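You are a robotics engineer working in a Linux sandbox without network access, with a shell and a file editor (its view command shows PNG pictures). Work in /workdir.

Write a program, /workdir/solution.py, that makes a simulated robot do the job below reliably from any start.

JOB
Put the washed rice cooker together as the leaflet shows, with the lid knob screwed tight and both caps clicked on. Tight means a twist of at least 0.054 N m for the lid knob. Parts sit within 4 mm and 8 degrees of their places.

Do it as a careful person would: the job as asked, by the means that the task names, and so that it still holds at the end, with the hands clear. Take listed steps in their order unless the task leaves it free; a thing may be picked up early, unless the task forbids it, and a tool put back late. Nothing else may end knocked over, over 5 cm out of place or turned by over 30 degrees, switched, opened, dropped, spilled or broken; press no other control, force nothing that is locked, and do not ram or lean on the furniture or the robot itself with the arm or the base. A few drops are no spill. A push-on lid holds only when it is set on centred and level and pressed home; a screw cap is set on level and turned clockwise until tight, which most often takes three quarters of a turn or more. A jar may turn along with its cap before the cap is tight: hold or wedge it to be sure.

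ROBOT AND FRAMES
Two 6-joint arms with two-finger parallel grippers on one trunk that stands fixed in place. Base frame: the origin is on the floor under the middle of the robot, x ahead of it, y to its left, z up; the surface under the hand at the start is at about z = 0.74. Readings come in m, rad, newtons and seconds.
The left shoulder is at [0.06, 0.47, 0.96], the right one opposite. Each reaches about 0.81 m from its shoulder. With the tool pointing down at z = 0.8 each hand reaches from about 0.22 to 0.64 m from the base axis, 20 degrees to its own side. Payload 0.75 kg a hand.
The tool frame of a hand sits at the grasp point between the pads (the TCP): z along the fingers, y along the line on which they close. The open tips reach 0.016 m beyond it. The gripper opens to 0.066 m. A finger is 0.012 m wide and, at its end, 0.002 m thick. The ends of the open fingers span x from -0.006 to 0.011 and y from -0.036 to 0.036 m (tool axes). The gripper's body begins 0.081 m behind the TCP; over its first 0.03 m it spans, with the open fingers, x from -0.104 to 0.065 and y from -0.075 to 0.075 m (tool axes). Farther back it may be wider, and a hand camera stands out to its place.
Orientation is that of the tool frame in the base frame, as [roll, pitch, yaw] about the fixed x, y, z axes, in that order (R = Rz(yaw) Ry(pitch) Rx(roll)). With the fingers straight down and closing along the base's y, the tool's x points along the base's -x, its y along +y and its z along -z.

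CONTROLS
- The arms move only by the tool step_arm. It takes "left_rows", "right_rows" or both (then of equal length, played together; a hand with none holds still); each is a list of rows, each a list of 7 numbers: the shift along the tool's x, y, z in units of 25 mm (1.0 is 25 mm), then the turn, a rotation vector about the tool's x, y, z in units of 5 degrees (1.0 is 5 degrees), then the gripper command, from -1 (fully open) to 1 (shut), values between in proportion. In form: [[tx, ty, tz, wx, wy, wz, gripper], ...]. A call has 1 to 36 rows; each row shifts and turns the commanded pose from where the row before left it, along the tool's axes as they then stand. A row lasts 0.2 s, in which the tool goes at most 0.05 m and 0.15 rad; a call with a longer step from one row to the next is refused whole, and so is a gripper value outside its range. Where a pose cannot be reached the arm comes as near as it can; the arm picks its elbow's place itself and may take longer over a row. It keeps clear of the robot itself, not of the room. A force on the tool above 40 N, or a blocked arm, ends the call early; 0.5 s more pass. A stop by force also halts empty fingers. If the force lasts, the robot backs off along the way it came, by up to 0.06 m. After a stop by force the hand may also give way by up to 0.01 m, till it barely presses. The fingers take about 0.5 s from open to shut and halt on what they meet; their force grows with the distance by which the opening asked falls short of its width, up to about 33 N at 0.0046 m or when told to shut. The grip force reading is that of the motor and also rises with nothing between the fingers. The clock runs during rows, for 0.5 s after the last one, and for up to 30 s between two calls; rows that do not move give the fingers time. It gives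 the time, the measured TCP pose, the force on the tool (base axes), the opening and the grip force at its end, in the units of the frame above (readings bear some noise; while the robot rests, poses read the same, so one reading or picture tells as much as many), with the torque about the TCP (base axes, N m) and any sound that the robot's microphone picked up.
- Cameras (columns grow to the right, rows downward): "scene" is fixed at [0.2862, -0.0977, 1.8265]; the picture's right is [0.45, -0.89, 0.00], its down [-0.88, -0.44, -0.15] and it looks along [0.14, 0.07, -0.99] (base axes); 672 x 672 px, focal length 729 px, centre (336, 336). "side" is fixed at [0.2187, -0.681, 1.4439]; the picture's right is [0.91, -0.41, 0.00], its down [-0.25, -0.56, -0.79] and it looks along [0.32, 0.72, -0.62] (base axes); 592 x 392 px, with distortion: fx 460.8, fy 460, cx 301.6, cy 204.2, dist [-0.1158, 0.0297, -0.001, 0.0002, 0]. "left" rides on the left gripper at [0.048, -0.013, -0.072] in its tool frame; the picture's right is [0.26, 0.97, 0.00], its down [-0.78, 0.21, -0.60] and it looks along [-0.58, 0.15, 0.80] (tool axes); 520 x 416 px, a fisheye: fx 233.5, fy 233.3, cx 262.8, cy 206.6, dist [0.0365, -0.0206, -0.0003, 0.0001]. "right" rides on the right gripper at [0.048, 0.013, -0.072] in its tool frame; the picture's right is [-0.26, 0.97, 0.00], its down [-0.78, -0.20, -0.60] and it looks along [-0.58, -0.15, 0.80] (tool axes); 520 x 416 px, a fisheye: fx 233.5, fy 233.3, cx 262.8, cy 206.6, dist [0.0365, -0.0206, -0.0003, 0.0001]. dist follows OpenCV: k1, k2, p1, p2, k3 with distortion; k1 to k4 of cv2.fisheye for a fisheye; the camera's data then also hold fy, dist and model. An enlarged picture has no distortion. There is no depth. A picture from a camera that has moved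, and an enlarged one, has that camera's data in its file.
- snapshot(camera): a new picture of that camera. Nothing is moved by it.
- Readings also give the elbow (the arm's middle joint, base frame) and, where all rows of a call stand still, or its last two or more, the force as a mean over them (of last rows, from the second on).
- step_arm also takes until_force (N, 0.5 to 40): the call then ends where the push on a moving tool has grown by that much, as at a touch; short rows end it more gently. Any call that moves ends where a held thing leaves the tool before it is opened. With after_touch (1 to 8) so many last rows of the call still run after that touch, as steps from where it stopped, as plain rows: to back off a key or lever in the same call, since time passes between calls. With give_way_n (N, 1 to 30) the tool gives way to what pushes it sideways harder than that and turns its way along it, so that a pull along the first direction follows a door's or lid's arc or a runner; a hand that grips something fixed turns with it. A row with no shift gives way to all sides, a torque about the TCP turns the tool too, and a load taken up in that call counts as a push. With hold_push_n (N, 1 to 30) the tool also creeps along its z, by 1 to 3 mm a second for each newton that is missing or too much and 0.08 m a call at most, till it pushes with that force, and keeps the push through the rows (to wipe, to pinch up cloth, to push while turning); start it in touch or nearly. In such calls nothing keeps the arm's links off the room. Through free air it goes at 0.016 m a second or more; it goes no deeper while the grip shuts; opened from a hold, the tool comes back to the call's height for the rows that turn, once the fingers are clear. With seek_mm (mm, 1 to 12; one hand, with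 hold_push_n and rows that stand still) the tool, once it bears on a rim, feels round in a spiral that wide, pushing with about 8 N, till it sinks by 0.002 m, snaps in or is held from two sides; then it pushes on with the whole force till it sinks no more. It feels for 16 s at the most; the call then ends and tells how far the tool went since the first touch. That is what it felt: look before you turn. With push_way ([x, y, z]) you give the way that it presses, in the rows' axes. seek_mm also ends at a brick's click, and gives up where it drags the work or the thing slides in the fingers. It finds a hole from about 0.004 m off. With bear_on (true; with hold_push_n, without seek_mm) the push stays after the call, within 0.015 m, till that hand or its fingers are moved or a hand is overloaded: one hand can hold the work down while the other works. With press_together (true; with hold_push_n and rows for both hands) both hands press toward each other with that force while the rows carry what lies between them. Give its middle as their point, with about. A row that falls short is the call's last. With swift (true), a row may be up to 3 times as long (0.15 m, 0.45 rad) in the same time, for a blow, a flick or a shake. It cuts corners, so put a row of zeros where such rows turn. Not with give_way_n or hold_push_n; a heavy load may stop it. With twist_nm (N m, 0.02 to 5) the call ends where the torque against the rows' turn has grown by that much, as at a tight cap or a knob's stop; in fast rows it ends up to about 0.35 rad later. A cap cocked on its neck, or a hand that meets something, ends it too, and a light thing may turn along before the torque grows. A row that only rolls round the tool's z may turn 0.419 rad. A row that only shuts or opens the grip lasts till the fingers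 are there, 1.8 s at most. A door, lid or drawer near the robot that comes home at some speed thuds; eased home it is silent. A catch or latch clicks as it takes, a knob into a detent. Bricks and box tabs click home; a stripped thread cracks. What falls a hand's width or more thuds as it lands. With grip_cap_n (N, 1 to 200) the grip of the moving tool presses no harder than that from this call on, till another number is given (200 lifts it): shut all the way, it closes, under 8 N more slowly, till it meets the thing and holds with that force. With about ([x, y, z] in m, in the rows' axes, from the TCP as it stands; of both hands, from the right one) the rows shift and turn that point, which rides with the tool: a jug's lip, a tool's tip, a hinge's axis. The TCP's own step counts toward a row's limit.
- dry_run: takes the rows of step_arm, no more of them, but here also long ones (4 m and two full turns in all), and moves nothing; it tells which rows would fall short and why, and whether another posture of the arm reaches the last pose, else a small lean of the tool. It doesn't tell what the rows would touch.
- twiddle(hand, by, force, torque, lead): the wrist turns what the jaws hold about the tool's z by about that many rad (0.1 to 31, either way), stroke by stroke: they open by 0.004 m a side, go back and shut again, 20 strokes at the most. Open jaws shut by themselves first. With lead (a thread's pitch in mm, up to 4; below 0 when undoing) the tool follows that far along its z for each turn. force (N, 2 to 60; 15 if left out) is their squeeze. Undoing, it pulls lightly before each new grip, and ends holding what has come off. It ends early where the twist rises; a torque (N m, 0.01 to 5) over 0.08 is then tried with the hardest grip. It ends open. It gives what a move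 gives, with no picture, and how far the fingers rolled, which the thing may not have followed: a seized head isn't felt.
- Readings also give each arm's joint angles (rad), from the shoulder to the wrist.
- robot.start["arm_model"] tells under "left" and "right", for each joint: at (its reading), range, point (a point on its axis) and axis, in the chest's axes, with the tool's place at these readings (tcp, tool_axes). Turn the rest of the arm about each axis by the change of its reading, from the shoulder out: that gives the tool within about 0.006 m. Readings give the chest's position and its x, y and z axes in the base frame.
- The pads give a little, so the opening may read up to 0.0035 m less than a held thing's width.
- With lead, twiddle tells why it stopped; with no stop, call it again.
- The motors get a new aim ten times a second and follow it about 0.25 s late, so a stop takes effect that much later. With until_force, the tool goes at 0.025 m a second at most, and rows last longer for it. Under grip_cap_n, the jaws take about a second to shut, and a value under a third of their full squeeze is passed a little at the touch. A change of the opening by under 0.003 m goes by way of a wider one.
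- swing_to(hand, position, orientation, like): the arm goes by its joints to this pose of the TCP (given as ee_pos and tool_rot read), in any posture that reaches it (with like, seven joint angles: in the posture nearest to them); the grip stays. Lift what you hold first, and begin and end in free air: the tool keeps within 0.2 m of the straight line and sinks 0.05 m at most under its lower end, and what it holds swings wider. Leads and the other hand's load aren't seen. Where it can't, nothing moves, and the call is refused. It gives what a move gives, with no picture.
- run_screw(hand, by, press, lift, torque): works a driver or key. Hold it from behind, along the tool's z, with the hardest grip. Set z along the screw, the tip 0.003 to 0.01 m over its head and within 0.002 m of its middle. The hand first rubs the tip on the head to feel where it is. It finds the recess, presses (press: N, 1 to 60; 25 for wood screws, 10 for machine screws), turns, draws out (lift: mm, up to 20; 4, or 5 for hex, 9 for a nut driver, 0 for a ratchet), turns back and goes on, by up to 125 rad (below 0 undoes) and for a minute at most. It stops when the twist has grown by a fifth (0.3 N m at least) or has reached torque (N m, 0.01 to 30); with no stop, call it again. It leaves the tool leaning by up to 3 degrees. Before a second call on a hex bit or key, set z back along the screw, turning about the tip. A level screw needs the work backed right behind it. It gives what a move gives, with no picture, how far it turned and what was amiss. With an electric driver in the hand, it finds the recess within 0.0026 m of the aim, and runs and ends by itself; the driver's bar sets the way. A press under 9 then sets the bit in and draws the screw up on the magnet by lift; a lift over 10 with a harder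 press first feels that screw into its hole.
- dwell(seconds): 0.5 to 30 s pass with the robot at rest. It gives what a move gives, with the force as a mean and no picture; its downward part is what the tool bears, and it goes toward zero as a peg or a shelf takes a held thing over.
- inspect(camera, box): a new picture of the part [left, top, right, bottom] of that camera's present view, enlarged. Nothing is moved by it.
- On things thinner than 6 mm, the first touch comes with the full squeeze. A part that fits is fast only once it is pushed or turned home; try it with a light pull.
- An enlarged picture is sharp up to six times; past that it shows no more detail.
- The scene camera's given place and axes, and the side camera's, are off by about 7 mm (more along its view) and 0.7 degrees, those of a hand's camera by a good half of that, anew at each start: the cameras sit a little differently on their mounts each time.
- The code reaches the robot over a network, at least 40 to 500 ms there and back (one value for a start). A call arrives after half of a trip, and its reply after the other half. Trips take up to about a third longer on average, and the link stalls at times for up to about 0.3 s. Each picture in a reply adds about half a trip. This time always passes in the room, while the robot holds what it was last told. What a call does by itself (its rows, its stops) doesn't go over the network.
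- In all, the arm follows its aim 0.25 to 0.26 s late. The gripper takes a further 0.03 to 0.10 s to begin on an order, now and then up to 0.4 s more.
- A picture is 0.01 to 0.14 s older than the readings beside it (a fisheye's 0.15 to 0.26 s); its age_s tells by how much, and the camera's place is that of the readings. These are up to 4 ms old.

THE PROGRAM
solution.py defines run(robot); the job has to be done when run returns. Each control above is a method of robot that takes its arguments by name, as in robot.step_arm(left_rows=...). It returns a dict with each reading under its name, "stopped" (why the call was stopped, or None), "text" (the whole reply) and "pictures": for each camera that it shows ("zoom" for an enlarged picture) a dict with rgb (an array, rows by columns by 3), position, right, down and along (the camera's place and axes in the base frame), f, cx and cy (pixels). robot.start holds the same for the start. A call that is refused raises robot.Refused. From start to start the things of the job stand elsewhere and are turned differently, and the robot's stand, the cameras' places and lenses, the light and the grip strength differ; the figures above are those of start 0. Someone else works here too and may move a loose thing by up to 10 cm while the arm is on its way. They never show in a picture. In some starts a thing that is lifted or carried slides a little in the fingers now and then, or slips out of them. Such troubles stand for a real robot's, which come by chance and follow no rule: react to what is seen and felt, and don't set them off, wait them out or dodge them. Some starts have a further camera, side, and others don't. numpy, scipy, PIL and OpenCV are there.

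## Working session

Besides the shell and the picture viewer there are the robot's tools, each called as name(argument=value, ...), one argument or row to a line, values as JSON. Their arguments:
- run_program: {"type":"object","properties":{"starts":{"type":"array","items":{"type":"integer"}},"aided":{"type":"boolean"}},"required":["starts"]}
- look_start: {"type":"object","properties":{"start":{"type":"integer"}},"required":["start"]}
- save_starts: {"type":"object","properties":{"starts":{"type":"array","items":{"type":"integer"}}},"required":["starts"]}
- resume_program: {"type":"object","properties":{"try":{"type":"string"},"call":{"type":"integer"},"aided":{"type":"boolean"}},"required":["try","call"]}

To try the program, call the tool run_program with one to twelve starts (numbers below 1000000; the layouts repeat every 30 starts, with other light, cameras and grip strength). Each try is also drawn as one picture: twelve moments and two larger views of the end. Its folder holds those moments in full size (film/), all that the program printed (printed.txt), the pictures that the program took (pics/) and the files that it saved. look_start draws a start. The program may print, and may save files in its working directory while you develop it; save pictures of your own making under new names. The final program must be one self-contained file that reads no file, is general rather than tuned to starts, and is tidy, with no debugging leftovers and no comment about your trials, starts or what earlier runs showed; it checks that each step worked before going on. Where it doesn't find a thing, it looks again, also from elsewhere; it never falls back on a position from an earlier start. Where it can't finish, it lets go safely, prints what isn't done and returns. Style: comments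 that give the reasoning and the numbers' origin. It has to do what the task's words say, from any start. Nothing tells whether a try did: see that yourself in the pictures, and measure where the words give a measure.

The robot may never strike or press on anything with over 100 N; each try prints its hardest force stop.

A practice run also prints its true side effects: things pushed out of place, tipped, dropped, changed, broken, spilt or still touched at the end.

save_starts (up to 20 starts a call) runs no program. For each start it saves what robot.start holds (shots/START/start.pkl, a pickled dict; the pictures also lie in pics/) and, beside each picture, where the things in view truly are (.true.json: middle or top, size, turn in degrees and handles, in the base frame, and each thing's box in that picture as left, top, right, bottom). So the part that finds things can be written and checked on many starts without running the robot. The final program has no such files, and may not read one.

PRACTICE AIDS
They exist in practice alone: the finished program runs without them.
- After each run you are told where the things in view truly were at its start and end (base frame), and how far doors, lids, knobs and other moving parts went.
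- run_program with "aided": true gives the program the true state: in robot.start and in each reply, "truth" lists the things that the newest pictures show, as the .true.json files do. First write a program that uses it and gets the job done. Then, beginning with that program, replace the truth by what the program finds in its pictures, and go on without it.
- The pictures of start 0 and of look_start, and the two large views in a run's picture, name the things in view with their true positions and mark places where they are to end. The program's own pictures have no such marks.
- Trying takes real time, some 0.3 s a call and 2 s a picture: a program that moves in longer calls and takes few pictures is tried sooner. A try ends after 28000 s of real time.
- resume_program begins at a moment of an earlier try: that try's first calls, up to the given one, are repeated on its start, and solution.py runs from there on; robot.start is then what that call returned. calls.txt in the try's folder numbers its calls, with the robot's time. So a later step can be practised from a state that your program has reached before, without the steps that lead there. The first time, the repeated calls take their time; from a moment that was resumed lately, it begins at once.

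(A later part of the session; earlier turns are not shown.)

View /workdir/v/a342.png

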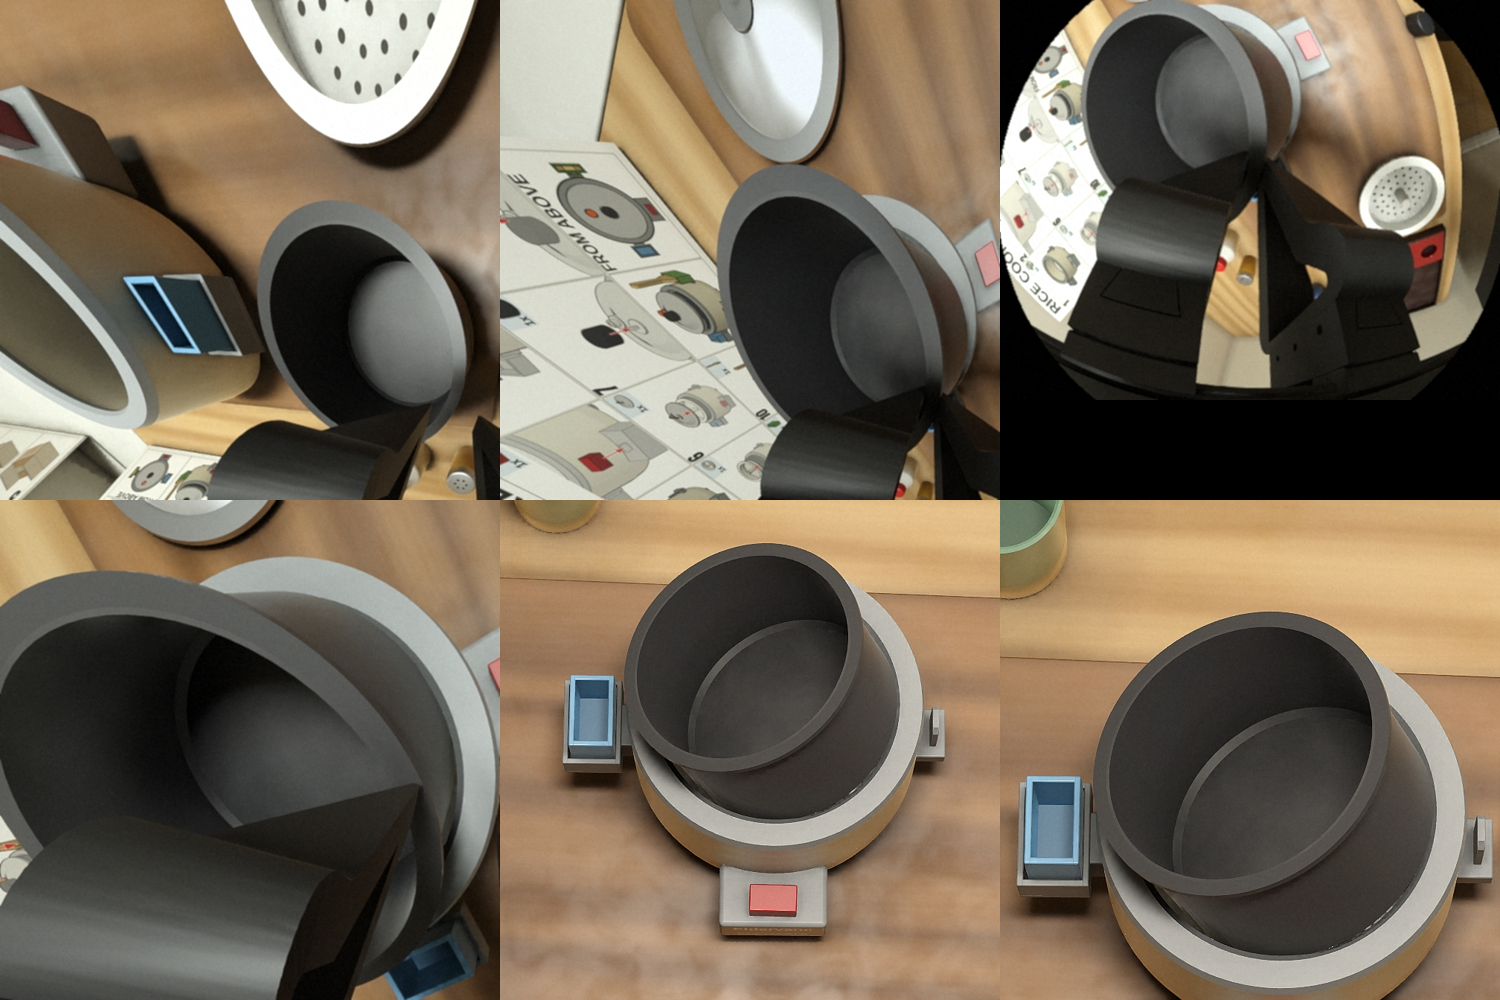

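```bash
cd /workdir && cat > solution.py <<'E'
import numpy as np
def run(robot):
    s=robot.start
    print({k:np.round(s[k],4).tolist() for k in ('left_ee_pos','left_tool_rot','left_width','left_contact_force') if k in s})
    for cam in ('scene','left'):
        r=robot.snapshot(camera=cam)
        for t in r['truth'] if isinstance(r['truth'],list) else r['truth'].items():
            if 'pot' in str(t)[:60] or 'rice cooker' in str(t)[:60]: print(cam,str(t)[:330])
E
cat dev/hook.py | head -70
```

```text
import pickle,time,sys,traceback,copy
np.set_printoptions(precision=1,suppress=True,linewidth=170)
LOG=[];_T0=time.time();_NOTES=open('notes.txt','w');_CALLS=[0]
def note(*a):
    print('[%d %.0fs]'%(_CALLS[0],time.time()-_T0),*a,file=_NOTES,flush=True)
_view=Arm.view
def _v(self,box=None):
    v=_view(self,box);LOG.append(dict(kind='view',cam=self.name,n=_CALLS[0],rgb=v.rgb,lens={k:getattr(v,k) for k in('size','focal','centre','fisheye','dist','pose')},tool=v.tool,creep=v.tool[:3,3]-self.pose()[:3,3],width=self.width,joints=self.joints,tag=TAG[0]));return v
Arm.view=_v
_sview=Cell.scene_view
def _s(self,*a,**k):
    v=_sview(self,*a,**k)
    if v: LOG.append(dict(kind='view',cam='scene',n=_CALLS[0],rgb=v.rgb,lens={k:getattr(v,k) for k in('size','focal','centre','fisheye','dist','pose')},tag=TAG[0]))
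    return v
Cell.scene_view=_s
TAG=['']
class Spy:
    def __init__(s,r): s.r=r;s.start=r.start;s.Refused=r.Refused;s.truth={t['name']:t for t in r.start.get('truth',[])}
    def __getattr__(s,k):
        def f(**a):
            _CALLS[0]+=1;r=getattr(s.r,k)(**a)
            for t in r.get('truth') or []: s.truth[t['name']]=t
            if k not in('snapshot','inspect'):
                LOG.append(dict(kind=k,n=_CALLS[0],args=a,reply={x:y for x,y in r.items() if x!='pictures'},tag=TAG[0]))
                extra=[l for l in r['text'].split('\n') if not l.startswith(('stops so far','time','left_','right_','chest','left joints','right joints','stops so far'))]
                extra=[l for l in extra if l]
                if extra or r['stopped']: note('   >>',r['stopped'],'|'.join(extra)[:400])
            return r
        return f
def mark(views,shape,pose):
    for v in views:
        for e in LOG[::-1]:
            if e['kind']=='view' and e['rgb'] is v.rgb: e.setdefault('marks',[]).append(v.edges(shape,pose)[2]);break
def save_state(c,name,**more):
    plain=lambda o:{k:v for k,v in o.__dict__.items() if isinstance(v,(np.ndarray,float,int,str,set,collections.Counter))or k=='sightings'}
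    pickle.dump(dict(objs=[plain(o) for o in [c]+c.arms],things={k:t.pose for k,t in c.things.items()},flat={p.name:p.lies_flat for p in c.parts},start=START[0],more=more),open(name,'wb'))
    note('SAVED',name,'after call',_CALLS[0])
def load_state(robot,name,cls=None):
    d=pickle.load(open(name,'rb'));now=robot.start;robot.start=START[0]=d['start']
    c=(cls or Job)(robot);robot.start=now
    for o,x in zip([c]+c.arms,d['objs']): o.__dict__.update(x)
    c.scene_lens.pose=c.scene_fix@c.scene_given;c.things.pop('unknown',0)
    c.things['stand']=Thing('stand',stand_shape());c.things['trunk']=Thing('trunk', Shape().block(cuboid(-200, 195, -700, 700, 500, 820), spacing=0))
    for k,p in d['things'].items():
        if k in c.things: c.things[k].pose=p
    if 'stand' not in d['things']: del c.things['stand']
    for a in c.arms: a.take_reading(now)
    for p in c.parts: p.lies_flat=d.get('flat',{}).get(p.name,True)
    for a in c.arms: a.heard=''
    c.tried=collections.Counter(c.tried);c.more=d['more'];return c
START=[None]
_run=run
def run(robot):
    robot=Spy(robot)
    if 'arm_model' in robot.start and 'scene' in robot.start.get('pictures',{}): pickle.dump(robot.start,open('start.pkl','wb'));START[0]=robot.start
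    try: experiment(robot)
    except Exception: note(traceback.format_exc())
    finally: note('end');pickle.dump(LOG,open('log2.pkl','wb'))
TN={'lid':'cooker lid','paddle':'rice paddle'}
def set_truth(c,robot,parts):
    T=robot.truth;ck=np.r_[np.array(T['rice cooker']['centre'][:2])-[-.015,.011],.75];c.things.pop('unknown',0)
    for part in parts:
        t=T[TN.get(part.name,part.name)]
        R=turns(Z,(t['yaw']+90)*DEG);tl=t['tilt']*DEG
        if t['tilt']==90: R=R@turn((X if part.name=='paddle holder' else Y)*tl)
        elif t['tilt']>5: R=turn(Y*tl*(1 if part.name=='lid' else -1))@R
        part.pose=frame(R,np.array(t['centre'])-ck-R@part.middle);c.things[part.name]=part;part.lies_flat=t['tilt'] in(0,90) and t['centre'][2]<.80
    c.things['stand']=Thing('stand',stand_shape(),shift([-.16,-.276,0]));c.things['trunk']=Thing('trunk', Shape().block(cuboid(-200, 195, -700, 700, 500, 820), spacing=0),c.arms[0].base)
def begin(robot):
    c=Job(robot)
```

resume_program(
  try="057_start342",
  call=166,
  aided=true,
)

```text
start 342: the program ran to its end; ended at 293 s after 2 calls; force stops 0; side effects: rc pot is still touched; picture: runs/058_start342/film.png
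truly, at the start (base frame, m): inner pot middle [0.536, 0.229, 0.789], turned -90.0 degrees; steam basket middle [0.369, 0.229, 0.768], turned -90.0 degrees; cooker lid middle [0.513, -0.223, 0.769], turned -171.0 degrees; drip cup middle [0.288, 0.076, 0.769], turned -74.0 degrees; paddle holder middle [0.318, -0.178, 0.771], turned -102.0 degrees; rice paddle middle [0.356, -0.272, 0.824], turned -90.0 degrees; lid knob middle [0.273, 0.02, 0.756], turned -42.0 degrees; vent cap middle [0.308, -0.103, 0.757], turned 102.0 degrees; switch cap middle [0.342, 0.134, 0.757], turned -166.0 degrees; rice cooker middle [0.501, 0.015, 0.802], turned -90.0 degrees; walnut board middle [0.451, 0.004, 0.761], turned -90.0 degrees; mirin flask middle [0.391, -0.405, 0.756], turned -94.0 degrees; tamari flask middle [0.316, -0.405, 0.756], turned -87.0 degrees; starch packet middle [0.471, -0.403, 0.758], turned -85.0 degrees; sesame tin middle [0.556, -0.36, 0.759], turned -82.0 degrees; ginger tin middle [0.561, -0.44, 0.76], turned -102.0 degrees
truly, at the end (base frame, m): inner pot middle [0.502, -0.005, 0.896], turned -32.0 degrees; steam basket middle [0.369, 0.229, 0.768], turned -90.0 degrees; cooker lid middle [0.513, -0.223, 0.769], turned -171.0 degrees; drip cup middle [0.515, 0.106, 0.819], turned -90.0 degrees; paddle holder middle [0.318, -0.178, 0.771], turned -102.0 degrees; rice paddle middle [0.356, -0.272, 0.824], turned -90.0 degrees; lid knob middle [0.273, 0.02, 0.756], turned -41.0 degrees; vent cap middle [0.308, -0.103, 0.757], turned 102.0 degrees; switch cap middle [0.419, 0.004, 0.801], turned -91.0 degrees; rice cooker middle [0.501, 0.015, 0.802], turned -90.0 degrees; walnut board middle [0.451, 0.004, 0.761], turned -90.0 degrees; green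 teacup middle [0.674, 0.139, 0.773], turned -90.0 degrees; tamari flask middle [0.316, -0.405, 0.756], turned -87.0 degrees; white cruet middle [0.666, 0.219, 0.778], turned -50.0 degrees; mirin flask middle [0.391, -0.405, 0.756], turned -94.0 degrees; brown carton left bottom flap middle [0.336, -0.575, 0.748], turned to 0.0 degrees (shut 90.0, open 0.0)
truly, parts that move: brown carton left bottom flap turns from 90 (shut) to 0 (open) degrees: 0 at the start, 0 to 0 on the way, 0 at the end; brown carton left wall turns from 90 (shut) to 0 (open) degrees: 2 at the start, 2 to 2 on the way, 2 at the end; brown carton front bottom flap turns from 90 (shut) to 0 (open) degrees: 0 at the start, 0 to 0 on the way, 0 at the end
{'left_ee_pos': [0.4762, 0.0523, 0.944], 'left_tool_rot': [-2.911, -0.344, -2.431], 'left_width': 0.0065, 'left_contact_force': [1.0, -0.7, -1.1]}
scene {'name': 'inner pot', 'centre': [0.502, -0.005, 0.896], 'size': [0.132, 0.132, 0.078], 'yaw': -32.0, 'tilt': 22, 'foot_top_z': [0.825, 0.967]}
scene {'name': 'rice cooker', 'centre': [0.501, 0.015, 0.802], 'size': [0.212, 0.19, 0.105], 'yaw': -90.0, 'tilt': 0, 'foot_top_z': [0.75, 0.855]}
left {'name': 'inner pot', 'centre': [0.502, -0.005, 0.896], 'size': [0.132, 0.132, 0.078], 'yaw': -32.0, 'tilt': 22, 'foot_top_z': [0.825, 0.967]}
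left {'name': 'rice cooker', 'centre': [0.501, 0.015, 0.802], 'size': [0.212, 0.19, 0.105], 'yaw': -90.0, 'tilt': 0, 'foot_top_z': [0.75, 0.855]}
```

resume_program(
  try="057_start342",
  call=162,
  aided=true,
)

```text
start 342: the program ran to its end; ended at 282 s after 2 calls; force stops 0; side effects: rc pot is still touched; picture: runs/059_start342/film.png
truly, at the start (base frame, m): inner pot middle [0.536, 0.229, 0.789], turned -90.0 degrees; steam basket middle [0.369, 0.229, 0.768], turned -90.0 degrees; cooker lid middle [0.513, -0.223, 0.769], turned -171.0 degrees; drip cup middle [0.288, 0.076, 0.769], turned -74.0 degrees; paddle holder middle [0.318, -0.178, 0.771], turned -102.0 degrees; rice paddle middle [0.356, -0.272, 0.824], turned -90.0 degrees; lid knob middle [0.273, 0.02, 0.756], turned -42.0 degrees; vent cap middle [0.308, -0.103, 0.757], turned 102.0 degrees; switch cap middle [0.342, 0.134, 0.757], turned -166.0 degrees; rice cooker middle [0.501, 0.015, 0.802], turned -90.0 degrees; walnut board middle [0.451, 0.004, 0.761], turned -90.0 degrees; mirin flask middle [0.391, -0.405, 0.756], turned -94.0 degrees; tamari flask middle [0.316, -0.405, 0.756], turned -87.0 degrees; starch packet middle [0.471, -0.403, 0.758], turned -85.0 degrees; sesame tin middle [0.556, -0.36, 0.759], turned -82.0 degrees; ginger tin middle [0.561, -0.44, 0.76], turned -102.0 degrees
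truly, at the end (base frame, m): inner pot middle [0.511, 0.01, 0.896], turned -29.0 degrees; steam basket middle [0.369, 0.229, 0.768], turned -90.0 degrees; cooker lid middle [0.513, -0.223, 0.769], turned -171.0 degrees; drip cup middle [0.515, 0.106, 0.819], turned -90.0 degrees; paddle holder middle [0.318, -0.178, 0.771], turned -102.0 degrees; rice paddle middle [0.356, -0.272, 0.824], turned -90.0 degrees; lid knob middle [0.273, 0.02, 0.756], turned -41.0 degrees; vent cap middle [0.308, -0.103, 0.757], turned 102.0 degrees; switch cap middle [0.419, 0.004, 0.801], turned -91.0 degrees; rice cooker middle [0.501, 0.015, 0.802], turned -90.0 degrees; walnut board middle [0.451, 0.004, 0.761], turned -90.0 degrees; green teacup middle [0.674, 0.139, 0.773], turned -90.0 degrees; tamari flask middle [0.316, -0.405, 0.756], turned -87.0 degrees; white cruet middle [0.666, 0.219, 0.778], turned -50.0 degrees; mirin flask middle [0.391, -0.405, 0.756], turned -94.0 degrees; brown carton left bottom flap middle [0.336, -0.575, 0.748], turned to 0.0 degrees (shut 90.0, open 0.0)
truly, parts that move: brown carton left bottom flap turns from 90 (shut) to 0 (open) degrees: 0 at the start, 0 to 0 on the way, 0 at the end; brown carton left wall turns from 90 (shut) to 0 (open) degrees: 2 at the start, 2 to 2 on the way, 2 at the end; brown carton front bottom flap turns from 90 (shut) to 0 (open) degrees: 0 at the start, 0 to 0 on the way, 0 at the end
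{'left_ee_pos': [0.4746, 0.0544, 0.9511], 'left_tool_rot': [-2.968, 0.021, -2.435], 'left_width': 0.0065, 'left_contact_force': [4.6, -4.7, 0.1]}
scene {'name': 'inner pot', 'centre': [0.511, 0.01, 0.897], 'size': [0.132, 0.132, 0.078], 'yaw': -29.0, 'tilt': 10, 'foot_top_z': [0.843, 0.95]}
scene {'name': 'rice cooker', 'centre': [0.501, 0.015, 0.802], 'size': [0.212, 0.19, 0.105], 'yaw': -90.0, 'tilt': 0, 'foot_top_z': [0.75, 0.855]}
left {'name': 'inner pot', 'centre': [0.511, 0.01, 0.897], 'size': [0.132, 0.132, 0.078], 'yaw': -29.0, 'tilt': 10, 'foot_top_z': [0.843, 0.95]}
left {'name': 'rice cooker', 'centre': [0.501, 0.015, 0.802], 'size': [0.212, 0.19, 0.105], 'yaw': -90.0, 'tilt': 0, 'foot_top_z': [0.75, 0.855]}
```

```bash
cd /workdir && cat exp/full.py; sed -n 70,120p dev/hook.py; for d in runs/049_start* runs/04[5-8]_start*; do [ -f $d/notes.txt ] && awk '/===== inner pot/{f=1} /FIT inner pot/{f=0} f&&/=====|held|base|TROUBLE/' $d/notes.txt | cut -c1-150; done | head -90; grep -n "inner pot" -B1 -A3 src/70_plan.py
```

```text
def experiment(robot): _run(robot)
    c=Job(robot)
    for a in c.arms: a.follow([a.rest])
    c.find_cooker(.09)
    for a in c.arms:
        c.calibrate(a);c.travel(a,a.rest)
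    return c

def st(a,tag=''):
    r=a.reply;T=a.pose();f=r.get(a.name+'_mean force',r[a.name+'_contact_force'])
    note(tag,'pad',carry(T,PAD)*1e3,'w %.1f gf %.0f'%(a.width*1e3,r[a.name+'_grasp_force']),'F',np.array(f),'M',np.array(r[a.name+'_ft_torque'])*100)
def desc(m):
    f=lambda T:'%d@%d'%((np.pi-tilt(T))/DEG,heading(T[:3,2])/DEG)
    return f"{m.arm.name[0].upper()}w{m.width*1e3:.0f}:{f(m.pick)}>{f(m.drop)}"
def up(T,h): return shift(Z*h)@T

def tr(c,tag=''):
    T=c.robot.truth
    if T: note('   truth',tag,*[f"{k[:9]} {np.array(T[k]['centre'])*1e3} y{T[k]['yaw']} t{T[k]['tilt']};" for k in ([TN.get(tag,tag)] if tag else ['lid knob','cooker lid','steam basket','inner pot'])+['rice cooker'] if k in T])
[262 375s] ===== inner pot Lw7:11@-119>12@-74
[277 392s] held 0.51 143 0.51 143 [  -1.9    9.6    3.7 -106.3  -13.3   -8.2]
[277 392s] base cooker 0.45 416 [ 0.1 -0.3  0.1 -1.2 -0.9  1.3]
[186 291s] ===== inner pot Lw7:11@-119>12@-90
[202 310s] held 0.36 135 0.56 132 [ -0.7   4.4   3.4 -43.7 -18.9 -65.6]
[202 310s] base cooker 0.45 514 [ 0.8 -0.5  0.1 -1.4 -2.6  1.6]
[167 272s] ===== inner pot Lw7:11@-61>12@-44
[186 294s] held 0.51 165 0.51 165 [ -2.4   6.    3.4 -66.9 -15.6 -13.2]
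[186 294s] base cooker 0.42 429 [-0.1  0.4  0.3 -1.1  3.1 -7.7]
[206 301s] ===== inner pot Lw7:12@-75>12@-44
[222 319s] held 0.53 133 0.53 133 [  1.1   6.5   2.9 -69.4  12.8  -3.6]
[222 319s] base cooker 0.52 342 [ 0.7  0.7  0.4  0.2 -0.2 -1.3]
[182 281s] ===== inner pot Lw7:11@-60>12@-44
[199 302s] held 0.43 146 0.57 145 [ -0.2   4.6   2.5 -48.2  -9.4   8.3]
[199 302s] base cooker 0.49 441 [ 0.5 -0.1  0.2  1.9 -2.7 -3.7]
[217 363s] ===== inner pot Lw7:12@74>12@15
[232 383s] held 0.52 158 0.52 158 [ -1.2  -7.7   4.3  82.2 -12.    0.6]
[232 383s] base cooker 0.47 543 [ 0.2 -0.3  0.2 -0.1 -1.6  0.1]
[176 260s] ===== inner pot Lw7:11@44>12@-30
[193 281s] held 0.52 143 0.52 143 [ 0.6 -9.   5.6 98.5  5.3  0. ]
[193 281s] base cooker 0.53 486 [ 0.1 -1.4 -0.5 -6.7 -0.9  1. ]
[199 348s] ===== inner pot Lw7:11@-59>12@-44
[213 367s] held 0.56 142 0.56 142 [ -0.9   4.1   1.9 -44.1  -8.8  -1.7]
[213 367s] base cooker 0.5 413 [ 0.1  0.3  0.   2.2 -0.7 -5.7]
[206 281s] ===== inner pot Lw7:11@75>12@12
[221 299s] held 0.51 148 0.51 148 [-0.8 -8.5  5.1 94.9 -9.3 -1.7]
[221 299s] base cooker 0.53 530 [-0.1  0.2  0.1 -0.3 -1.2  0.4]
[148 204s] ===== inner pot Lw7:19@-8>19@-7
[164 225s] held 0.18 109 0.36 139 [   3.2    9.2   13.2 -101.1   35.6   17.1]
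[164 225s] base cooker 0.48 410 [ 0.5 -0.2  0.4 -2.9  0.3 -2.2]
49-
50:STACK = 'inner pot', 'steam basket', 'lid'  # each covers the one before it
51-STAND_DEPTH = 30 * MM  # of the paddle in its stand
52-FREE_TRIES = 4  # to make the paddle stand free in its holder, before it is left to lean on the outer wall
53-
--
67-              ((0, 10.5, 32), Y, 3, 2), ((-8, 10.5, 32), Y, 3, 2.5), ((8, 10.5, 32), Y, 3, 2.5)], (X, Y, 2 * X)),
68:        Part('inner pot', pot_shape(), 'cooker', (0, 0, 45), 60, 24, [((0, 61.3, 70), turn(-12 * DEG * X) @ Y, 7, 0)]),
69:        Part('steam basket', basket_shape(), 'inner pot', (0, 0, 99.3), 24, 24, [((0, 0, 28), Y, 16.2, 0)]),
70-        Part('lid', lid_shape(), 'steam basket', (0, 0, 120.3), 6, 1,
71-             [((0, 0, 35.6), axis, 5, 0) for axis in around(12)]),
72-        Part('lid knob', knob_shape(), 'lid', (0, 0, 147.3), 11, 24, [((0, 0, 14), Y, 32, 0)], (Y, 2 * Y), proud=3),
```

```bash
cd /workdir && sed -n 1,112p src/40_arm.py; cat runs/057_start342/pics/191_left.json | head -c 900; echo; cat runs/057_start342/pics/009_zoom.json | head -c 700
```

```text
# ---------------------------------------------------------------- arms

# Link lengths from robot.start["arm_model"]: the upper arm is 0.3 m long with a 0.06 m kink.
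UPPER_ARM, KINK, FOREARM, HAND = np.hypot(0.3, 0.06), np.arctan2(0.06, 0.3), 0.3, 0.1997
REAL_JOINTS = [0, 1, 3, 4, 5, 6]  # the third of the seven readings is a dummy
# Friction gives each joint a play: half of the way that its aim must go back before it follows (rad, measured).
# The shoulder also hangs below its aim, by so much for each metre that the elbow, the wrist and the tool
# reach out, and its play grows by a share of that.
PLAY = np.array([2.1, 4.5, 6.0, 3.2, 4.0, 3.4]) * 1e-3
SAG_PER_M, PLAY_PER_SAG = (0.015, 0.0184, 0.0173), 0.72
SHOULDER, ELBOW = np.eye(6)[1:3]
PLAY_SHARE = np.array([0.8, 1, 0.25, 0.25, 0.25, 0.25])  # of the play that a small step makes up for; more overshoots
SHOULDER_STIFFNESS = 230  # N m/rad, from the force readings while pressing
# How far the true arm may be from the read one: joint zeros, sag (shoulder, elbow, wrist), base, tool.
ARM_DOUBT = np.r_[0.03, 0.02, 0.02, 0.07, 0.03, 0.03, 0.02, 0.01, 0.01, np.repeat([0.015, 0.006, 0.002, 0.007], 3)]
OPEN = 0.066
PAD = np.array([2.5, 0, 10]) * MM  # the middle of the pads' front part, in the tool's axes
FINGER_BOX = (150, 90, 380, 320)  # the part of a hand's picture that holds the open fingers


def finger_edges(width):
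    """The sharp edges of both fingers that the hand's camera sees, measured in its pictures."""
    shape = Shape()
    lines = [((-2.4, 0, 16), (-22.1, 5.5, -40), 24), ((-2.4, 0, 16), (7.3, 0, 16), 6),
             ((7.3, 1.9, 16), (14.6, 17.8, -20), 18)]
    for side in (-1, 1):
        for start, end, count in lines:
            start, end = (np.array([start, end]) * MM + Y * width / 2) * [1, side, 1]
            shape.add_edge(np.linspace(start, end, count + 2)[1:-1], unit(end - start), X, X, 0)
    return shape


def finger_screen(width):
    """A little more than what the fingers hide from the hand's camera."""
    tip = [(-3.4, -0.7, 17), (8.3, -0.7, 17), (8.3, 3, 17), (-3.4, 3, 17),
           (-23, 4.7, -40), (-24, 27, -40), (20, 29.5, -40), (22, 4.7, -40)]
    root = [(-17, 3, -22), (19, 3, -22), (19, 21, -22), (31, 5, -38), (31, 29, -38), (32, 6, -52), (32, 30, -52),
            (-29, 5, -52), (-29, 30, -52), (-20, 7, -85), (20, 7, -85), (-20, 30, -85), (20, 30, -85)]
    shape = Shape()
    for side, corners in itertools.product((-1, 1), (tip, root)):
        shape.hull((np.array(corners) + Y * width / MM / 2) * [1, side, 1])
    return shape


class Trouble(Exception):
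    """A step went wrong in a way that calls for letting go and a fresh look."""


class Arm:
    """One arm. Joints are as they are read; `pose` and `solve` go between them and where the fingers truly are."""

    def __init__(self, robot, name):
        self.robot, self.name = robot, name
        self.sign = -1 if name == 'left' else 1
        model = robot.start['arm_model'][name]
        self.shoulder = np.array(robot.start['chest position']) + model['point'][1]
        self.low, self.high = np.array(model['range'])[REAL_JOINTS].T
        self.low[4] = 0.12  # a wrist that stays bent one way never passes its singular pose
        self.low[2] = 0.51  # the straighter the elbow, the more roughly the robot follows a small step
        self.base, self.mount = np.eye(4), np.eye(4)
        self.sightings, self.rest = [], None
        self.set_errors(np.zeros(len(ARM_DOUBT)))
        self.lead = np.zeros(6)  # how far each joint's aim is ahead of it
        self.balked = 0.0  # the way down that the hand was asked and has not gone; it presses by 0.7 N a mm
        self.opening, self.heard = OPEN, ''
        self.take_reading(robot.start)
        self.lens = Lens(robot.start['pictures'][name])
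        self.camera = inverse(self.read_pose) @ self.lens.pose

    # -- geometry

    def links(self, joints):
        """The elbow, the wrist and the tool's pose of an arm without errors, in the base frame."""
        q = np.moveaxis(joints, -1, 0)
        waist = turns(Z, self.sign * q[0])
        elbow = self.shoulder + UPPER_ARM * (waist @ turns(Y, q[1] + KINK))[..., 2]
        fore = waist @ turns(Y, q[1] + q[2])
        wrist = elbow + FOREARM * fore[..., 2]
        hand = fore @ turns(Z, self.sign * q[3]) @ turns(Y, q[4]) @ turns(Z, self.sign * q[5])
        return elbow, wrist, frame(hand, wrist + HAND * hand[..., 2])

    def unfold(self, pose, straightest=KINK):
        """The joints of an arm without errors for a pose in the base frame, or as near to it as that elbow allows."""
        wrist = pose[..., :3, 3] - HAND * pose[..., :3, 2] - self.shoulder
        span = np.minimum(norm(wrist), abs(UPPER_ARM + FOREARM * np.exp(1j * (straightest - KINK))))
        rise = np.arccos(np.clip((UPPER_ARM ** 2 + span ** 2 - FOREARM ** 2) / (2 * UPPER_ARM * span), -1, 1))
        bend = np.arccos(np.clip((span ** 2 - UPPER_ARM ** 2 - FOREARM ** 2) / (2 * UPPER_ARM * FOREARM), -1, 1))
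        upper = np.arctan2(norm(wrist[..., :2]), wrist[..., 2]) - rise
        hand = (turns(Z, heading(wrist)) @ turns(Y, upper + bend)).swapaxes(-1, -2) @ pose[..., :3, :3]
        return np.stack([self.sign * heading(wrist), upper - KINK, bend + KINK, self.sign * heading(hand[..., 2]),
                         tilt(hand), self.sign * np.arctan2(hand[..., 2, 1], -hand[..., 2, 0])], -1)

    def set_errors(self, errors):
        self.errors = errors
        self.origin = nudged(np.eye(4), errors[9:15]) @ self.base
        self.tool = nudged(np.eye(4), errors[15:])

    def bent(self, joints):
        """What each joint truly has more than it reads: its zero's error and its sag under the arm's weight."""
        upper, fore = joints[..., 1] + KINK, joints[..., 1] + joints[..., 2]
        hand = np.sin(fore) * np.cos(joints[..., 4]) + np.cos(fore) * np.sin(joints[..., 4]) * np.cos(joints[..., 3])
        more = np.zeros(joints.shape) + self.errors[:6]
        more[..., 1] += self.errors[6] * (0.5 * np.sin(upper) + 0.3 * np.sin(fore) - 0.5)
        more[..., 2] += self.errors[7] * (np.sin(fore) - 1 + 0.2 * hand)
        more[..., 4] += self.errors[8] * hand
        return more

    def pose(self, joints=None):
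        joints = self.joints if joints is None else joints
        return self.origin @ self.links(joints + self.bent(joints))[2] @ self.tool
{"position": [0.4371, 0.0209, 1.0232], "right": [-0.8104, 0.5605, -0.1708], "down": [0.3839, 0.7281, 0.5678], "along": [0.4426, 0.3946, -0.8052], "f": 233.5, "cx": 262.8, "cy": 206.6, "fy": 233.3, "dist": [0.0365, -0.0206, -0.0003, 0.0001], "model": "fisheye", "age_s": 0.231}
{"position": [0.3952, 0.1241, 1.042], "right": [0.542, 0.8305, -0.1288], "down": [0.4129, -0.1297, 0.9015], "along": [0.732, -0.5417, -0.4132], "f": 445.4, "cx": 253.9, "cy": 264.2, "age_s": 0.204}
```

```bash
cd /workdir && cat src/30_view.py; cat src/74_find.py
```

```text
# ---------------------------------------------------------------- pictures

PIXEL_ORIGIN = 0.5  # the cameras' data count from a pixel's corner, arrays from its middle
EDGE_STEP = 0.12  # a step in brightness of this share counts as half an edge
SEEN, SURE, PLAIN = 0.22, 0.32, 0.39  # a fit's score is 0.35 to 0.65 on the right thing, and below 0.22 on none
HUES = np.array([[1, 0, 0], [-1, 1, 1], [0, -1, 0]], np.float32)


class Lens:
    """A camera's projection and its pose in the world."""

    def __init__(self, picture):
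        self.size = np.array(picture['rgb'].shape[1::-1])
        self.focal = np.array([picture['f'], picture.get('fy', picture['f'])])
        self.centre = np.array([picture['cx'], picture['cy']]) - PIXEL_ORIGIN
        self.fisheye = picture.get('model') == 'fisheye'
        self.dist = np.array(picture.get('dist', np.zeros(5)), float)
        axes = np.column_stack([picture['right'], picture['down'], picture['along']])
        self.pose = frame(Rotation.from_matrix(axes).as_matrix(), picture['position'])

    @property
    def eye(self):
        return self.pose[:3, 3]

    def pixels(self, points):
        local = (points - self.eye) @ self.pose[:3, :3]
        k = self.dist
        if self.fisheye:
            off_axis = norm(local[..., :2]) + 1e-12
            angle = np.arctan2(off_axis, local[..., 2])
            flat = local[..., :2] * (angle * np.polyval([*k[3::-1], 1], angle ** 2) / off_axis)[..., None]
        else:
            flat = local[..., :2] / np.maximum(local[..., 2:], 1e-4)
            flat = flat * np.polyval([k[1], k[0], 1], np.minimum(dot(flat, flat), 1.5))[..., None]
        return flat * self.focal + self.centre

    def rays(self, pixels):
        """Sight lines through pixels of a picture without distortion."""
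        flat = (np.asarray(pixels, float) - self.centre) / self.focal
        return np.concatenate([flat, np.ones_like(flat[..., :1])], -1) @ self.pose[:3, :3].T

    def on_level(self, pixels, height):
        ray = self.rays(pixels)
        return self.eye + ray * ((height - self.eye[2]) / ray[..., 2:])

    def box_around(self, point, radius):
        """The square of the picture that holds a ball, moved inside the borders; None if the ball is out of view."""
        middle = self.pixels(point)
        if (point - self.eye) @ self.pose[:3, 2] < 0.01 or not self.shows(middle):
            return None
        half = np.clip(self.focal[0] * np.arctan(radius / norm(point - self.eye)), 20, self.size.min() / 2 - 1)
        middle = np.clip(middle, half, self.size - half)
        return [int(b) for b in (*(middle - half), *(middle + half))]

    def shows(self, pixels, margin=3):
        inside = ((pixels > margin) & (pixels < self.size - 1 - margin)).all(-1)
        if self.fisheye:
            inside &= norm(pixels - self.centre) < 1.08 * self.focal[0]  # the picture's round border
        return inside


def sample(image, pixels):
    values = np.zeros(0, np.float32)
    if len(pixels):
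        flat = np.ascontiguousarray(pixels.reshape(len(pixels), -1, 2), np.float32)
        values = cv2.remap(image, flat, None, cv2.INTER_LINEAR, borderMode=cv2.BORDER_REPLICATE)
    return values.reshape(pixels.shape[:-1] + image.shape[2:])


class View(Lens):
    """A picture prepared for finding edges. `screens` lists (shape, pose) of what may stand in the way."""

    def __init__(self, picture):
        super().__init__(picture)
        self.rgb = np.ascontiguousarray(picture['rgb'])
        self.screens = []
        # In the logarithm an edge in shadow is as strong as in the light; the offset keeps the grain down.
        self.tone = np.log(cv2.GaussianBlur(self.rgb.astype(np.float32), (0, 0), 0.8) + 14)
        self.blurred = {}

    def slopes(self, blur):
        """Gradients along columns and rows, of the brightness and of two colour differences."""
        if blur not in self.blurred:
            mix = np.array([[0.33, 0.34, 0.33], [1.0, -1.0, 0], [0.4, 0.4, -0.8]], np.float32)
            image = cv2.GaussianBlur(self.tone @ mix.T, (0, 0), blur)
            scale = np.hypot(blur, 1.2) * 2.5 / 8  # a sharp step of 1 then gives a slope of about 1
            self.blurred[blur] = [cv2.Sobel(image, -1, 1 - i, i, scale=scale) for i in (0, 1)]
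        return self.blurred[blur]

    def strength(self, pixels, normals, blur):
        """How clearly an edge with these normals shows at these pixels, from 0 to nearly 1."""
        by_x, by_y = (sample(s, pixels) for s in self.slopes(blur))
        normals = normals.reshape(len(normals), *[1] * (pixels.ndim - 2), 2).astype(np.float32)
        across = norm(by_x * normals[..., :1] + by_y * normals[..., 1:])
        along = norm(by_y * normals[..., :1] - by_x * normals[..., 1:])
        step = np.maximum(across - along, 0)
        return step / (step + EDGE_STEP)

    def edges(self, shape, pose, spacing=3.0):
        """The visible edge samples of a shape: their index, world points, pixels and normals in the picture."""
        eye = carry(inverse(pose), self.eye)
        point, tangent, outside, facing, _ = shape.outline(eye)
        world = carry(pose, point)
        pixels = self.pixels(world)
        index = np.flatnonzero(facing & self.shows(pixels))
        index = index[~shape.hides(eye, outside[index])]
        for other, place in self.screens:
            if other is not shape and len(index):
                back = inverse(place)
                index = index[~other.hides(carry(back, self.eye), carry(back @ pose, outside[index]))]
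        along = unit(self.pixels(world[index] + 1e-4 * tangent[index] @ pose[:3, :3].T) - pixels[index])
        # Samples that crowd in the picture tell nothing new.
        cell = np.column_stack([pixels[index] // spacing, abs(along[:, 0]) > 0.7])
        first = np.sort(np.unique(cell, axis=0, return_index=True)[1])
        index, along = index[first], along[first]
        return index, world[index], pixels[index], along[:, ::-1] * [1, -1]

    def match(self, pixels, normals, reach):
        """For each sample: the offset along its normal to the likeliest edge within reach, and its strength."""
        blur = 0.7 if reach < 7 else 1.5 if reach < 16 else 3.0
        offsets = np.linspace(-reach, reach, 25)
        lines = pixels[:, None] + offsets[:, None] * normals[:, None]
        aside = normals[:, None, ::-1] * [1, -1] * (1 + blur)
        profile = sum(self.strength(lines + k * aside, normals, blur) for k in (-1, 0, 1)) / 3
        left, here, right = profile[:, :-2], profile[:, 1:-1], profile[:, 2:]
        worth = here * ((here >= left) & (here > right)) * np.exp(-1.5 * (offsets[1:-1] / reach) ** 2)
        best = np.arange(len(pixels)), worth.argmax(1)
        between = (right - left)[best] / (2 * (2 * here - left - right)[best] + 1e-9)
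        return offsets[1:-1][best[1]] + np.clip(between, -0.5, 0.5) * reach / 12, here[best] * (worth[best] > 0)

    def rates(self, world, normals, origin):
        """Pixels along each normal per step (see nudged) of a pose with this origin."""
        here = self.pixels(world)
        by_shift = np.column_stack([dot(self.pixels(world + 1e-5 * axis) - here, normals) for axis in (X, Y, Z)]) / 1e-5
        return np.hstack([by_shift, np.cross(world - origin, by_shift)])

    def coloured(self, colour, white):
        """The pixels that pass a test of red to green, green to blue and brightness (logarithms, against a grey)."""
        return colour(*np.moveaxis(self.tone @ HUES - white, -1, 0)).astype(np.float32)

    def cover(self, thing, pose):
        """The pixels within a thing's outline."""
        corners = cv2.convexHull(np.clip(self.pixels(carry(pose, thing.shape.skin)), -5e3, 5e3).astype(np.int32))
        return cv2.fillConvexPoly(np.zeros(self.rgb.shape[:2], np.float32), corners, 1.0)

    def scale(self, point):
        """Pixels per metre at that point."""
        return self.focal[0] / norm(point - self.eye)


class Fit:
    """A pose found in pictures: how well the edges agree (0 to 1) and what they tell of it (an inverse covariance)."""

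    def __init__(self, pose, score, info, count):
        self.pose, self.score, self.info, self.count = pose, score, info, count
        # A wrong pose may score well by the few edges that it shows; the right one has more of them agree.
        self.evidence = (score - SEEN) * count


def doubts(pose, pivot, sizes):
    """The spread (see refine) of a pose that may shift along the pivot's axes and turn about them by these sizes."""
    axes = pivot[:3, :3].T
    steps = np.block([[axes, 0 * axes], [np.cross(axes, pose[:3, 3] - pivot[:3, 3]), axes]])
    return steps.T * sizes


def refine(views, shape, pose, spread, reaches=(12, 8, 5, 3, 3), anchor=None):
    """Moves a shape (or one for each view) onto the edges in the views.

    `spread` is the doubt about the anchor pose: 3 shifts and 3 turns, or six likely steps as columns.
    """
    shapes = shape if isinstance(shape, list) else [shape] * len(views)
    anchor = pose if anchor is None else anchor
    spread = np.diag(spread) if np.ndim(spread) == 1 else spread
    prior = np.linalg.inv(spread @ spread.T)
    info, weight = np.zeros((6, 6)), np.zeros(0)
    for reach in reaches:
        rows = []
        for view, shape in zip(views, shapes):
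            _, world, pixels, normals = view.edges(shape, pose)
            if len(world):
                rows.append((view.rates(world, normals, pose[:3, 3]), *view.match(pixels, normals, reach)))
        if not rows:
            return Fit(pose, 0.0, info, 0)
        rates, offsets, strength = (np.concatenate(column) for column in zip(*rows))
        step, pull = np.zeros(6), prior @ gap(pose, anchor)
        for width in (1.0, 0.6, 0.4, 0.3, 0.3):
            weight = strength / (1 + ((offsets - rates @ step) / max(width * reach, 1.2)) ** 2) ** 2
            # Neighbouring samples share their error, so all of them count as some 40 with a pixel of noise.
            trust = weight * min(1, 80 / len(weight)) / max(1, reach / 5) ** 2
            info = rates.T @ (rates * trust[:, None])
            step = np.linalg.solve(info + prior, rates.T @ (offsets * trust) + pull)
        pose = nudged(pose, step)
    return Fit(pose, weight.mean(), info, len(weight))


def slides(view, shape, pose, radius, count=3, level=False, steps=24):
    """The best few poses among shifts of up to `radius` across the view (or along the level, as on a table)."""
    _, world, pixels, normals = view.edges(shape, pose, spacing=6)
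    if len(world) < 6:
        return []
    keep = np.unique(np.linspace(0, len(world) - 1, 160).astype(int))
    middle = world.mean(0)
    span = max(radius * view.scale(middle), 4)
    pitch = max(span / steps, 2.0)
    ticks = np.arange(-int(span / pitch), int(span / pitch) + 1) * pitch
    moves = np.stack(np.meshgrid(ticks, ticks), -1)
    blur = 1.5 if pitch < 3 else 3.0 if pitch < 6 else 5.0
    worth = view.strength(pixels[keep, None, None] + moves, normals[keep], blur).mean(0)
    peaks = np.argwhere(worth >= cv2.dilate(worth, np.ones((3, 3))))
    peaks = peaks[np.argsort(-worth[tuple(peaks.T)])[:count]]
    basis = np.array([X, Y]) if level else np.linalg.svd((middle - view.eye)[None])[2][1:]
    rate = (view.pixels(middle + 1e-4 * basis) - view.pixels(middle)) / 1e-4
    return [(worth[tuple(p)], shift(moves[tuple(p)] @ np.linalg.inv(rate) @ basis) @ pose) for p in peaks]


def locate(views, shape, guesses, spread, radius, count=3, level=False):
    """The best fit of a shape near any of the guessed poses. The search runs in the first view."""
    starts = [s for guess in guesses for s in slides(views[0], shape, guess, radius, count, level)]
    starts = [pose for _, pose in sorted(starts, key=lambda s: -s[0])[:count]] or guesses[:1]
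    fits = [refine(views, shape, start, spread, (14, 9, 6, 4)) for start in starts]
    best = max(fits, key=lambda f: f.score)
    return refine(views, shape, best.pose, spread, (5, 3, 3), anchor=starts[fits.index(best)])



# ---------------------------------------------------------------- finding a part in a picture

# The parts' colours (see View.coloured). The wood is at about 0.2 red, 0.15 to 0.3 yellow and -0.3 bright.
# Glare makes a colour brighter and paler, but keeps its hue.
COLOURS = {
    'switch cap': lambda red, yellow, bright: red - 1.5 * yellow > 0.22,
    'drip cup': lambda red, yellow, bright: (np.maximum(red, yellow) < -0.02) & (red + yellow < -0.065) & (
        bright < 0.15),
    'inner pot': lambda red, yellow, bright: (np.hypot(red - 0.01, yellow) < 0.1) & (bright < -0.4),
    'steam basket': lambda red, yellow, bright: (np.hypot(red - 0.01, yellow) < 0.09) & (bright > -0.4),
    'lid': lambda red, yellow, bright: np.hypot(red - 0.01, yellow) < 0.09,
    'lid knob': lambda red, yellow, bright: (np.hypot(red - 0.01, yellow) < 0.1) * np.where(bright < -0.2, 1, 0.6),
    'vent cap': lambda red, yellow, bright: (red > 0.36) & (yellow > 0.24) & (bright > -1.2) | (
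        (red > 0.24) & (abs(yellow - 0.8 * red) < 0.06) & (bright > -0.2)),
    'paddle holder': lambda red, yellow, bright: (red < -0.05) & (yellow > 0.1),
    'paddle': lambda red, yellow, bright: (red > 0.05) & (yellow - red > 0.12) & (bright > -1.3),
}
BOARD = np.array([[-230, -310], [100, 310]]) * MM


def sizes(shifts, angles):
    return np.r_[np.array(shifts) * MM, np.array(angles) * DEG]


def raised(pose, height):
    return shift(Z * height) @ pose


def upright(pose, height):
    """The pose without its tilt, with the point at that height on its axis kept in place."""
    return frame(turns(Z, heading(pose[:3, 0])), carry(pose, Z * height) - Z * height)


def off_board(points):
    """How far beyond each of the board's four edges the points are."""
    return np.concatenate([BOARD[0] - points[..., :2], points[..., :2] - BOARD[1]], -1)


def white_of(view, cooker):
    pixels = view.pixels(carry(cooker.pose, turns(Z, np.arange(36) * 10 * DEG) @ X * 0.073 + Z * 0.105))
    pixels = pixels[view.shows(pixels)]
    return np.median(sample(view.tone, pixels) @ HUES, 0) if len(pixels) > 8 else np.array([0.04, 0.05, 5.1])


def spots(view, part, white, others, count=7):
    """The likeliest places for a part: patches of its colour and size, rather on the board and not on other things."""
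    cell = 2 * MM
    grid = np.dstack(np.meshgrid(np.arange(-0.38, 0.26, cell), np.arange(-0.48, 0.48, cell), 0.6 * part.high[2]))
    pixels = view.pixels(grid)
    extent = (part.high - part.low)[:2]
    offsets = np.stack(np.meshgrid(*[np.arange(-60, 61) * cell] * 2), -1)
    # Seen from the side, a part's patch is drawn out by its height.
    slant = (view.eye[:2] - BOARD.mean(0)) / view.eye[2]
    along = np.clip(offsets @ unit(slant), *np.array([-0.45, 0.45]) * part.high[2] * norm(slant) * (norm(slant) > 0.7))
    away = norm(offsets - along[..., None] * unit(slant))
    disc, ring = away < np.sqrt(extent.prod()) / 2, abs(away - extent.max() / 2 - 0.009) < 0.006
    taken = np.max([view.cover(thing, thing.pose) for thing in others], 0)
    shown = sample(view.coloured(COLOURS[part.name], white) * (1 - 0.6 * taken), pixels) * view.shows(pixels)
    if part.name == 'paddle':  # it stands out only against the board; the table has its colour
        shown *= off_board(grid + (grid - view.eye) * grid[..., 2:] / (view.eye - grid)[..., 2:]).max(-1) < -0.005
    worth = cv2.filter2D(shown, -1, disc / disc.sum() - 0.6 * ring / ring.sum())
    worth *= np.exp(-np.maximum(off_board(grid).max(-1) - 0.02, 0) / 0.08)
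    found = []
    while len(found) < count and worth.max() > 0.04:
        found.append(grid[np.unravel_index(worth.argmax(), worth.shape)])
        worth[norm(grid - found[-1]) < min(part.radius, 0.04) + 0.008] = 0
    return found


def laid(part, rotation, eye, spot, level, leaning):
    """The pose in which a part, so turned and with its middle on the line of sight to a spot, touches what carries it.

    That is the board or the table, whichever is under its middle, or both if it leans; or else a given `level`.
    """
    points, middle = (np.vstack([part.shape.skin, part.shape.edges[:, :3]]) - part.middle) @ rotation.T, spot
    for _ in range(2):
        floor = level or np.where(off_board(points * leaning + middle).max(1) < 0, 0, -0.01)
        middle = eye + (spot - eye) * ((floor - points[:, 2]).max() - eye[2]) / (spot - eye)[2]
    return frame(rotation, middle - rotation @ part.middle)


def lying(part, eye, spot, level):
    """Guesses (pose, doubts) at how a part lies at a spot: on any of its sides, or leaning over the board's edge."""
    beyond = off_board(spot)
    outward = np.array([-X, -Y, X, Y])[beyond.argmax()]
    leans, guesses = [0], []
    if -0.004 - 0.1 * part.radius < beyond.max() < part.radius and not level:
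        leans += [6, 12] if part.radius > 0.06 else [12, 19, 26, 33, 41, 50]
    for rest, lean in itertools.product(part.rests, leans):
        count = 1 if part.name == 'lid' else 24 // part.order if abs(rest[2, 2]) > 0.9 else 24
        for rotation in turn(np.cross(Z, outward) * lean * DEG) @ turns(Z, np.arange(count) * 15 * DEG) @ rest:
            pose = laid(part, rotation, eye, spot, level, lean > 0)
            slack = [15, 15] if level else [0.7, 5] if lean else [0.3, 0.3]
            pivot = frame(turns(Z, heading(outward)), carry(pose, part.middle))
            guesses.append((pose, doubts(pose, pivot, sizes([4, 4, 0.05 * slack[1]], slack + [8]))))
    return guesses


def rolled(part, pose, angle):
    return pose @ shift(part.middle) @ spin(Y * angle) @ shift(-part.middle)


def either_way(view, part, pose):
    """The cup and the holder have much the same outline upside down. The rim of their mouth tells which way it is."""
    facing = unit(view.eye - carry(pose, part.middle)) @ pose[:3, 2]
    if part.name not in ('drip cup', 'paddle holder') or abs(facing) < 0.22:
        return pose
    toward, away = [pose, rolled(part, pose, np.pi)][::1 if facing > 0 else -1]
    spread = doubts(toward, shift(carry(pose, part.middle)), sizes([1, 1, 1], [2, 2, 2]))
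    place = refine([view], part.shape, toward, spread, (9, 6, 4, 3)).pose
    _, world, pixels, normals = view.edges(part.shape, place)
    local = carry(inverse(place), world)
    rim = (local[:, 2] > part.high[2] - 0.5 * MM) & (abs(local[:, :2]) < -part.low[:2] - 2 * MM).all(1)
    if rim.sum() < 20:
        return pose
    strength = view.match(pixels[rim], normals[rim], 2.5)[1].mean()
    note('mouth', part.name, 'facing %.2f' % facing, rim.sum(), round(strength, 2))
    return toward if strength > 0.55 else away if strength < 0.35 else pose  # a rim gives over 0.7, a floor 0.2


def match(view, part, guesses, white, radius):
    """The best of some guesses at a part's pose. Its score also tells how well it covers the patch of its colour."""
    fineness = 5 if len(guesses) > 30 else 16
    starts = [(worth, len(view.edges(part.shape, pose, 6)[0]), pose, spread) for guess, spread in guesses
              for worth, pose in slides(view, part.shape, guess, radius, 1, level=True, steps=fineness)]
    tried = {id(s): s for key in (lambda s: s[0], lambda s: (s[0] - 0.1) * s[1], lambda s: s[0] * (tilt(s[2]) < 0.05))
             for s in sorted(starts, key=key)[-8:]}
    colour, best = view.coloured(COLOURS[part.name], white), (0, Fit(None, 0.0, None, 0))
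    steps = np.clip(np.hypot(*map(norm, view.slopes(1.5))) - EDGE_STEP, 0, 0.3)
    for _, _, pose, spread in tried.values():
        fit = refine([view], part.shape, pose, spread, (16, 12, 8, 6, 4, 3))
        cover = view.cover(part, fit.pose)
        rim = cv2.dilate(cover, np.ones((15, 15))) - cover
        stands_out = (colour * cover).sum() / (cover.sum() + 1) - (colour * rim).sum() / (rim.sum() + 1)
        fit.score += 0.45 * min(stands_out - 0.7 * (part.name != 'paddle'), 0)  # the paddle is much like the wood
        # The right pose also leaves no edge on the part unexplained. Most parts stand upright, and few lean.
        drawn = np.zeros_like(cover)
        drawn[tuple(view.edges(part.shape, fit.pose)[2].round().astype(int).T[::-1])] = 1
        own = steps * (cover + rim * colour)
        explained = (own * cv2.dilate(drawn, np.ones((9, 9)))).sum() / (own.sum() + 1e-6)
        likely = 1.05 ** (tilt(fit.pose) < 1) * 1.1 ** (abs(pose[2, :3]).max() > 0.999)
        best = max(best, (fit.score * explained ** 2 * likely, fit), key=lambda b: b[0])
    return best[1]


def darkness(view, part, pose):
    """How much darker than the face on either side of it a cap's or the knob's hole is, if the part lies like this."""
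    across, beside = np.array([-1, 0, 1]) * MM, part.high[0] * (0.8 if part.name == 'vent cap' else 0.6)
    lines = np.array([[(x, y, 0) for y in 1.5 * across] for x in (-beside, beside, *across)])
    tones = sample(view.tone, view.pixels(carry(pose, lines)))[..., 0].mean(1)
    return tones[:2].min() - tones[2:].min()
```

save_starts(
  starts=[342],
)

```text
shots/342: start.pkl, pics/000_scene.true.json, pics/000_right.true.json, pics/000_left.true.json, pics/000_side.true.json
```

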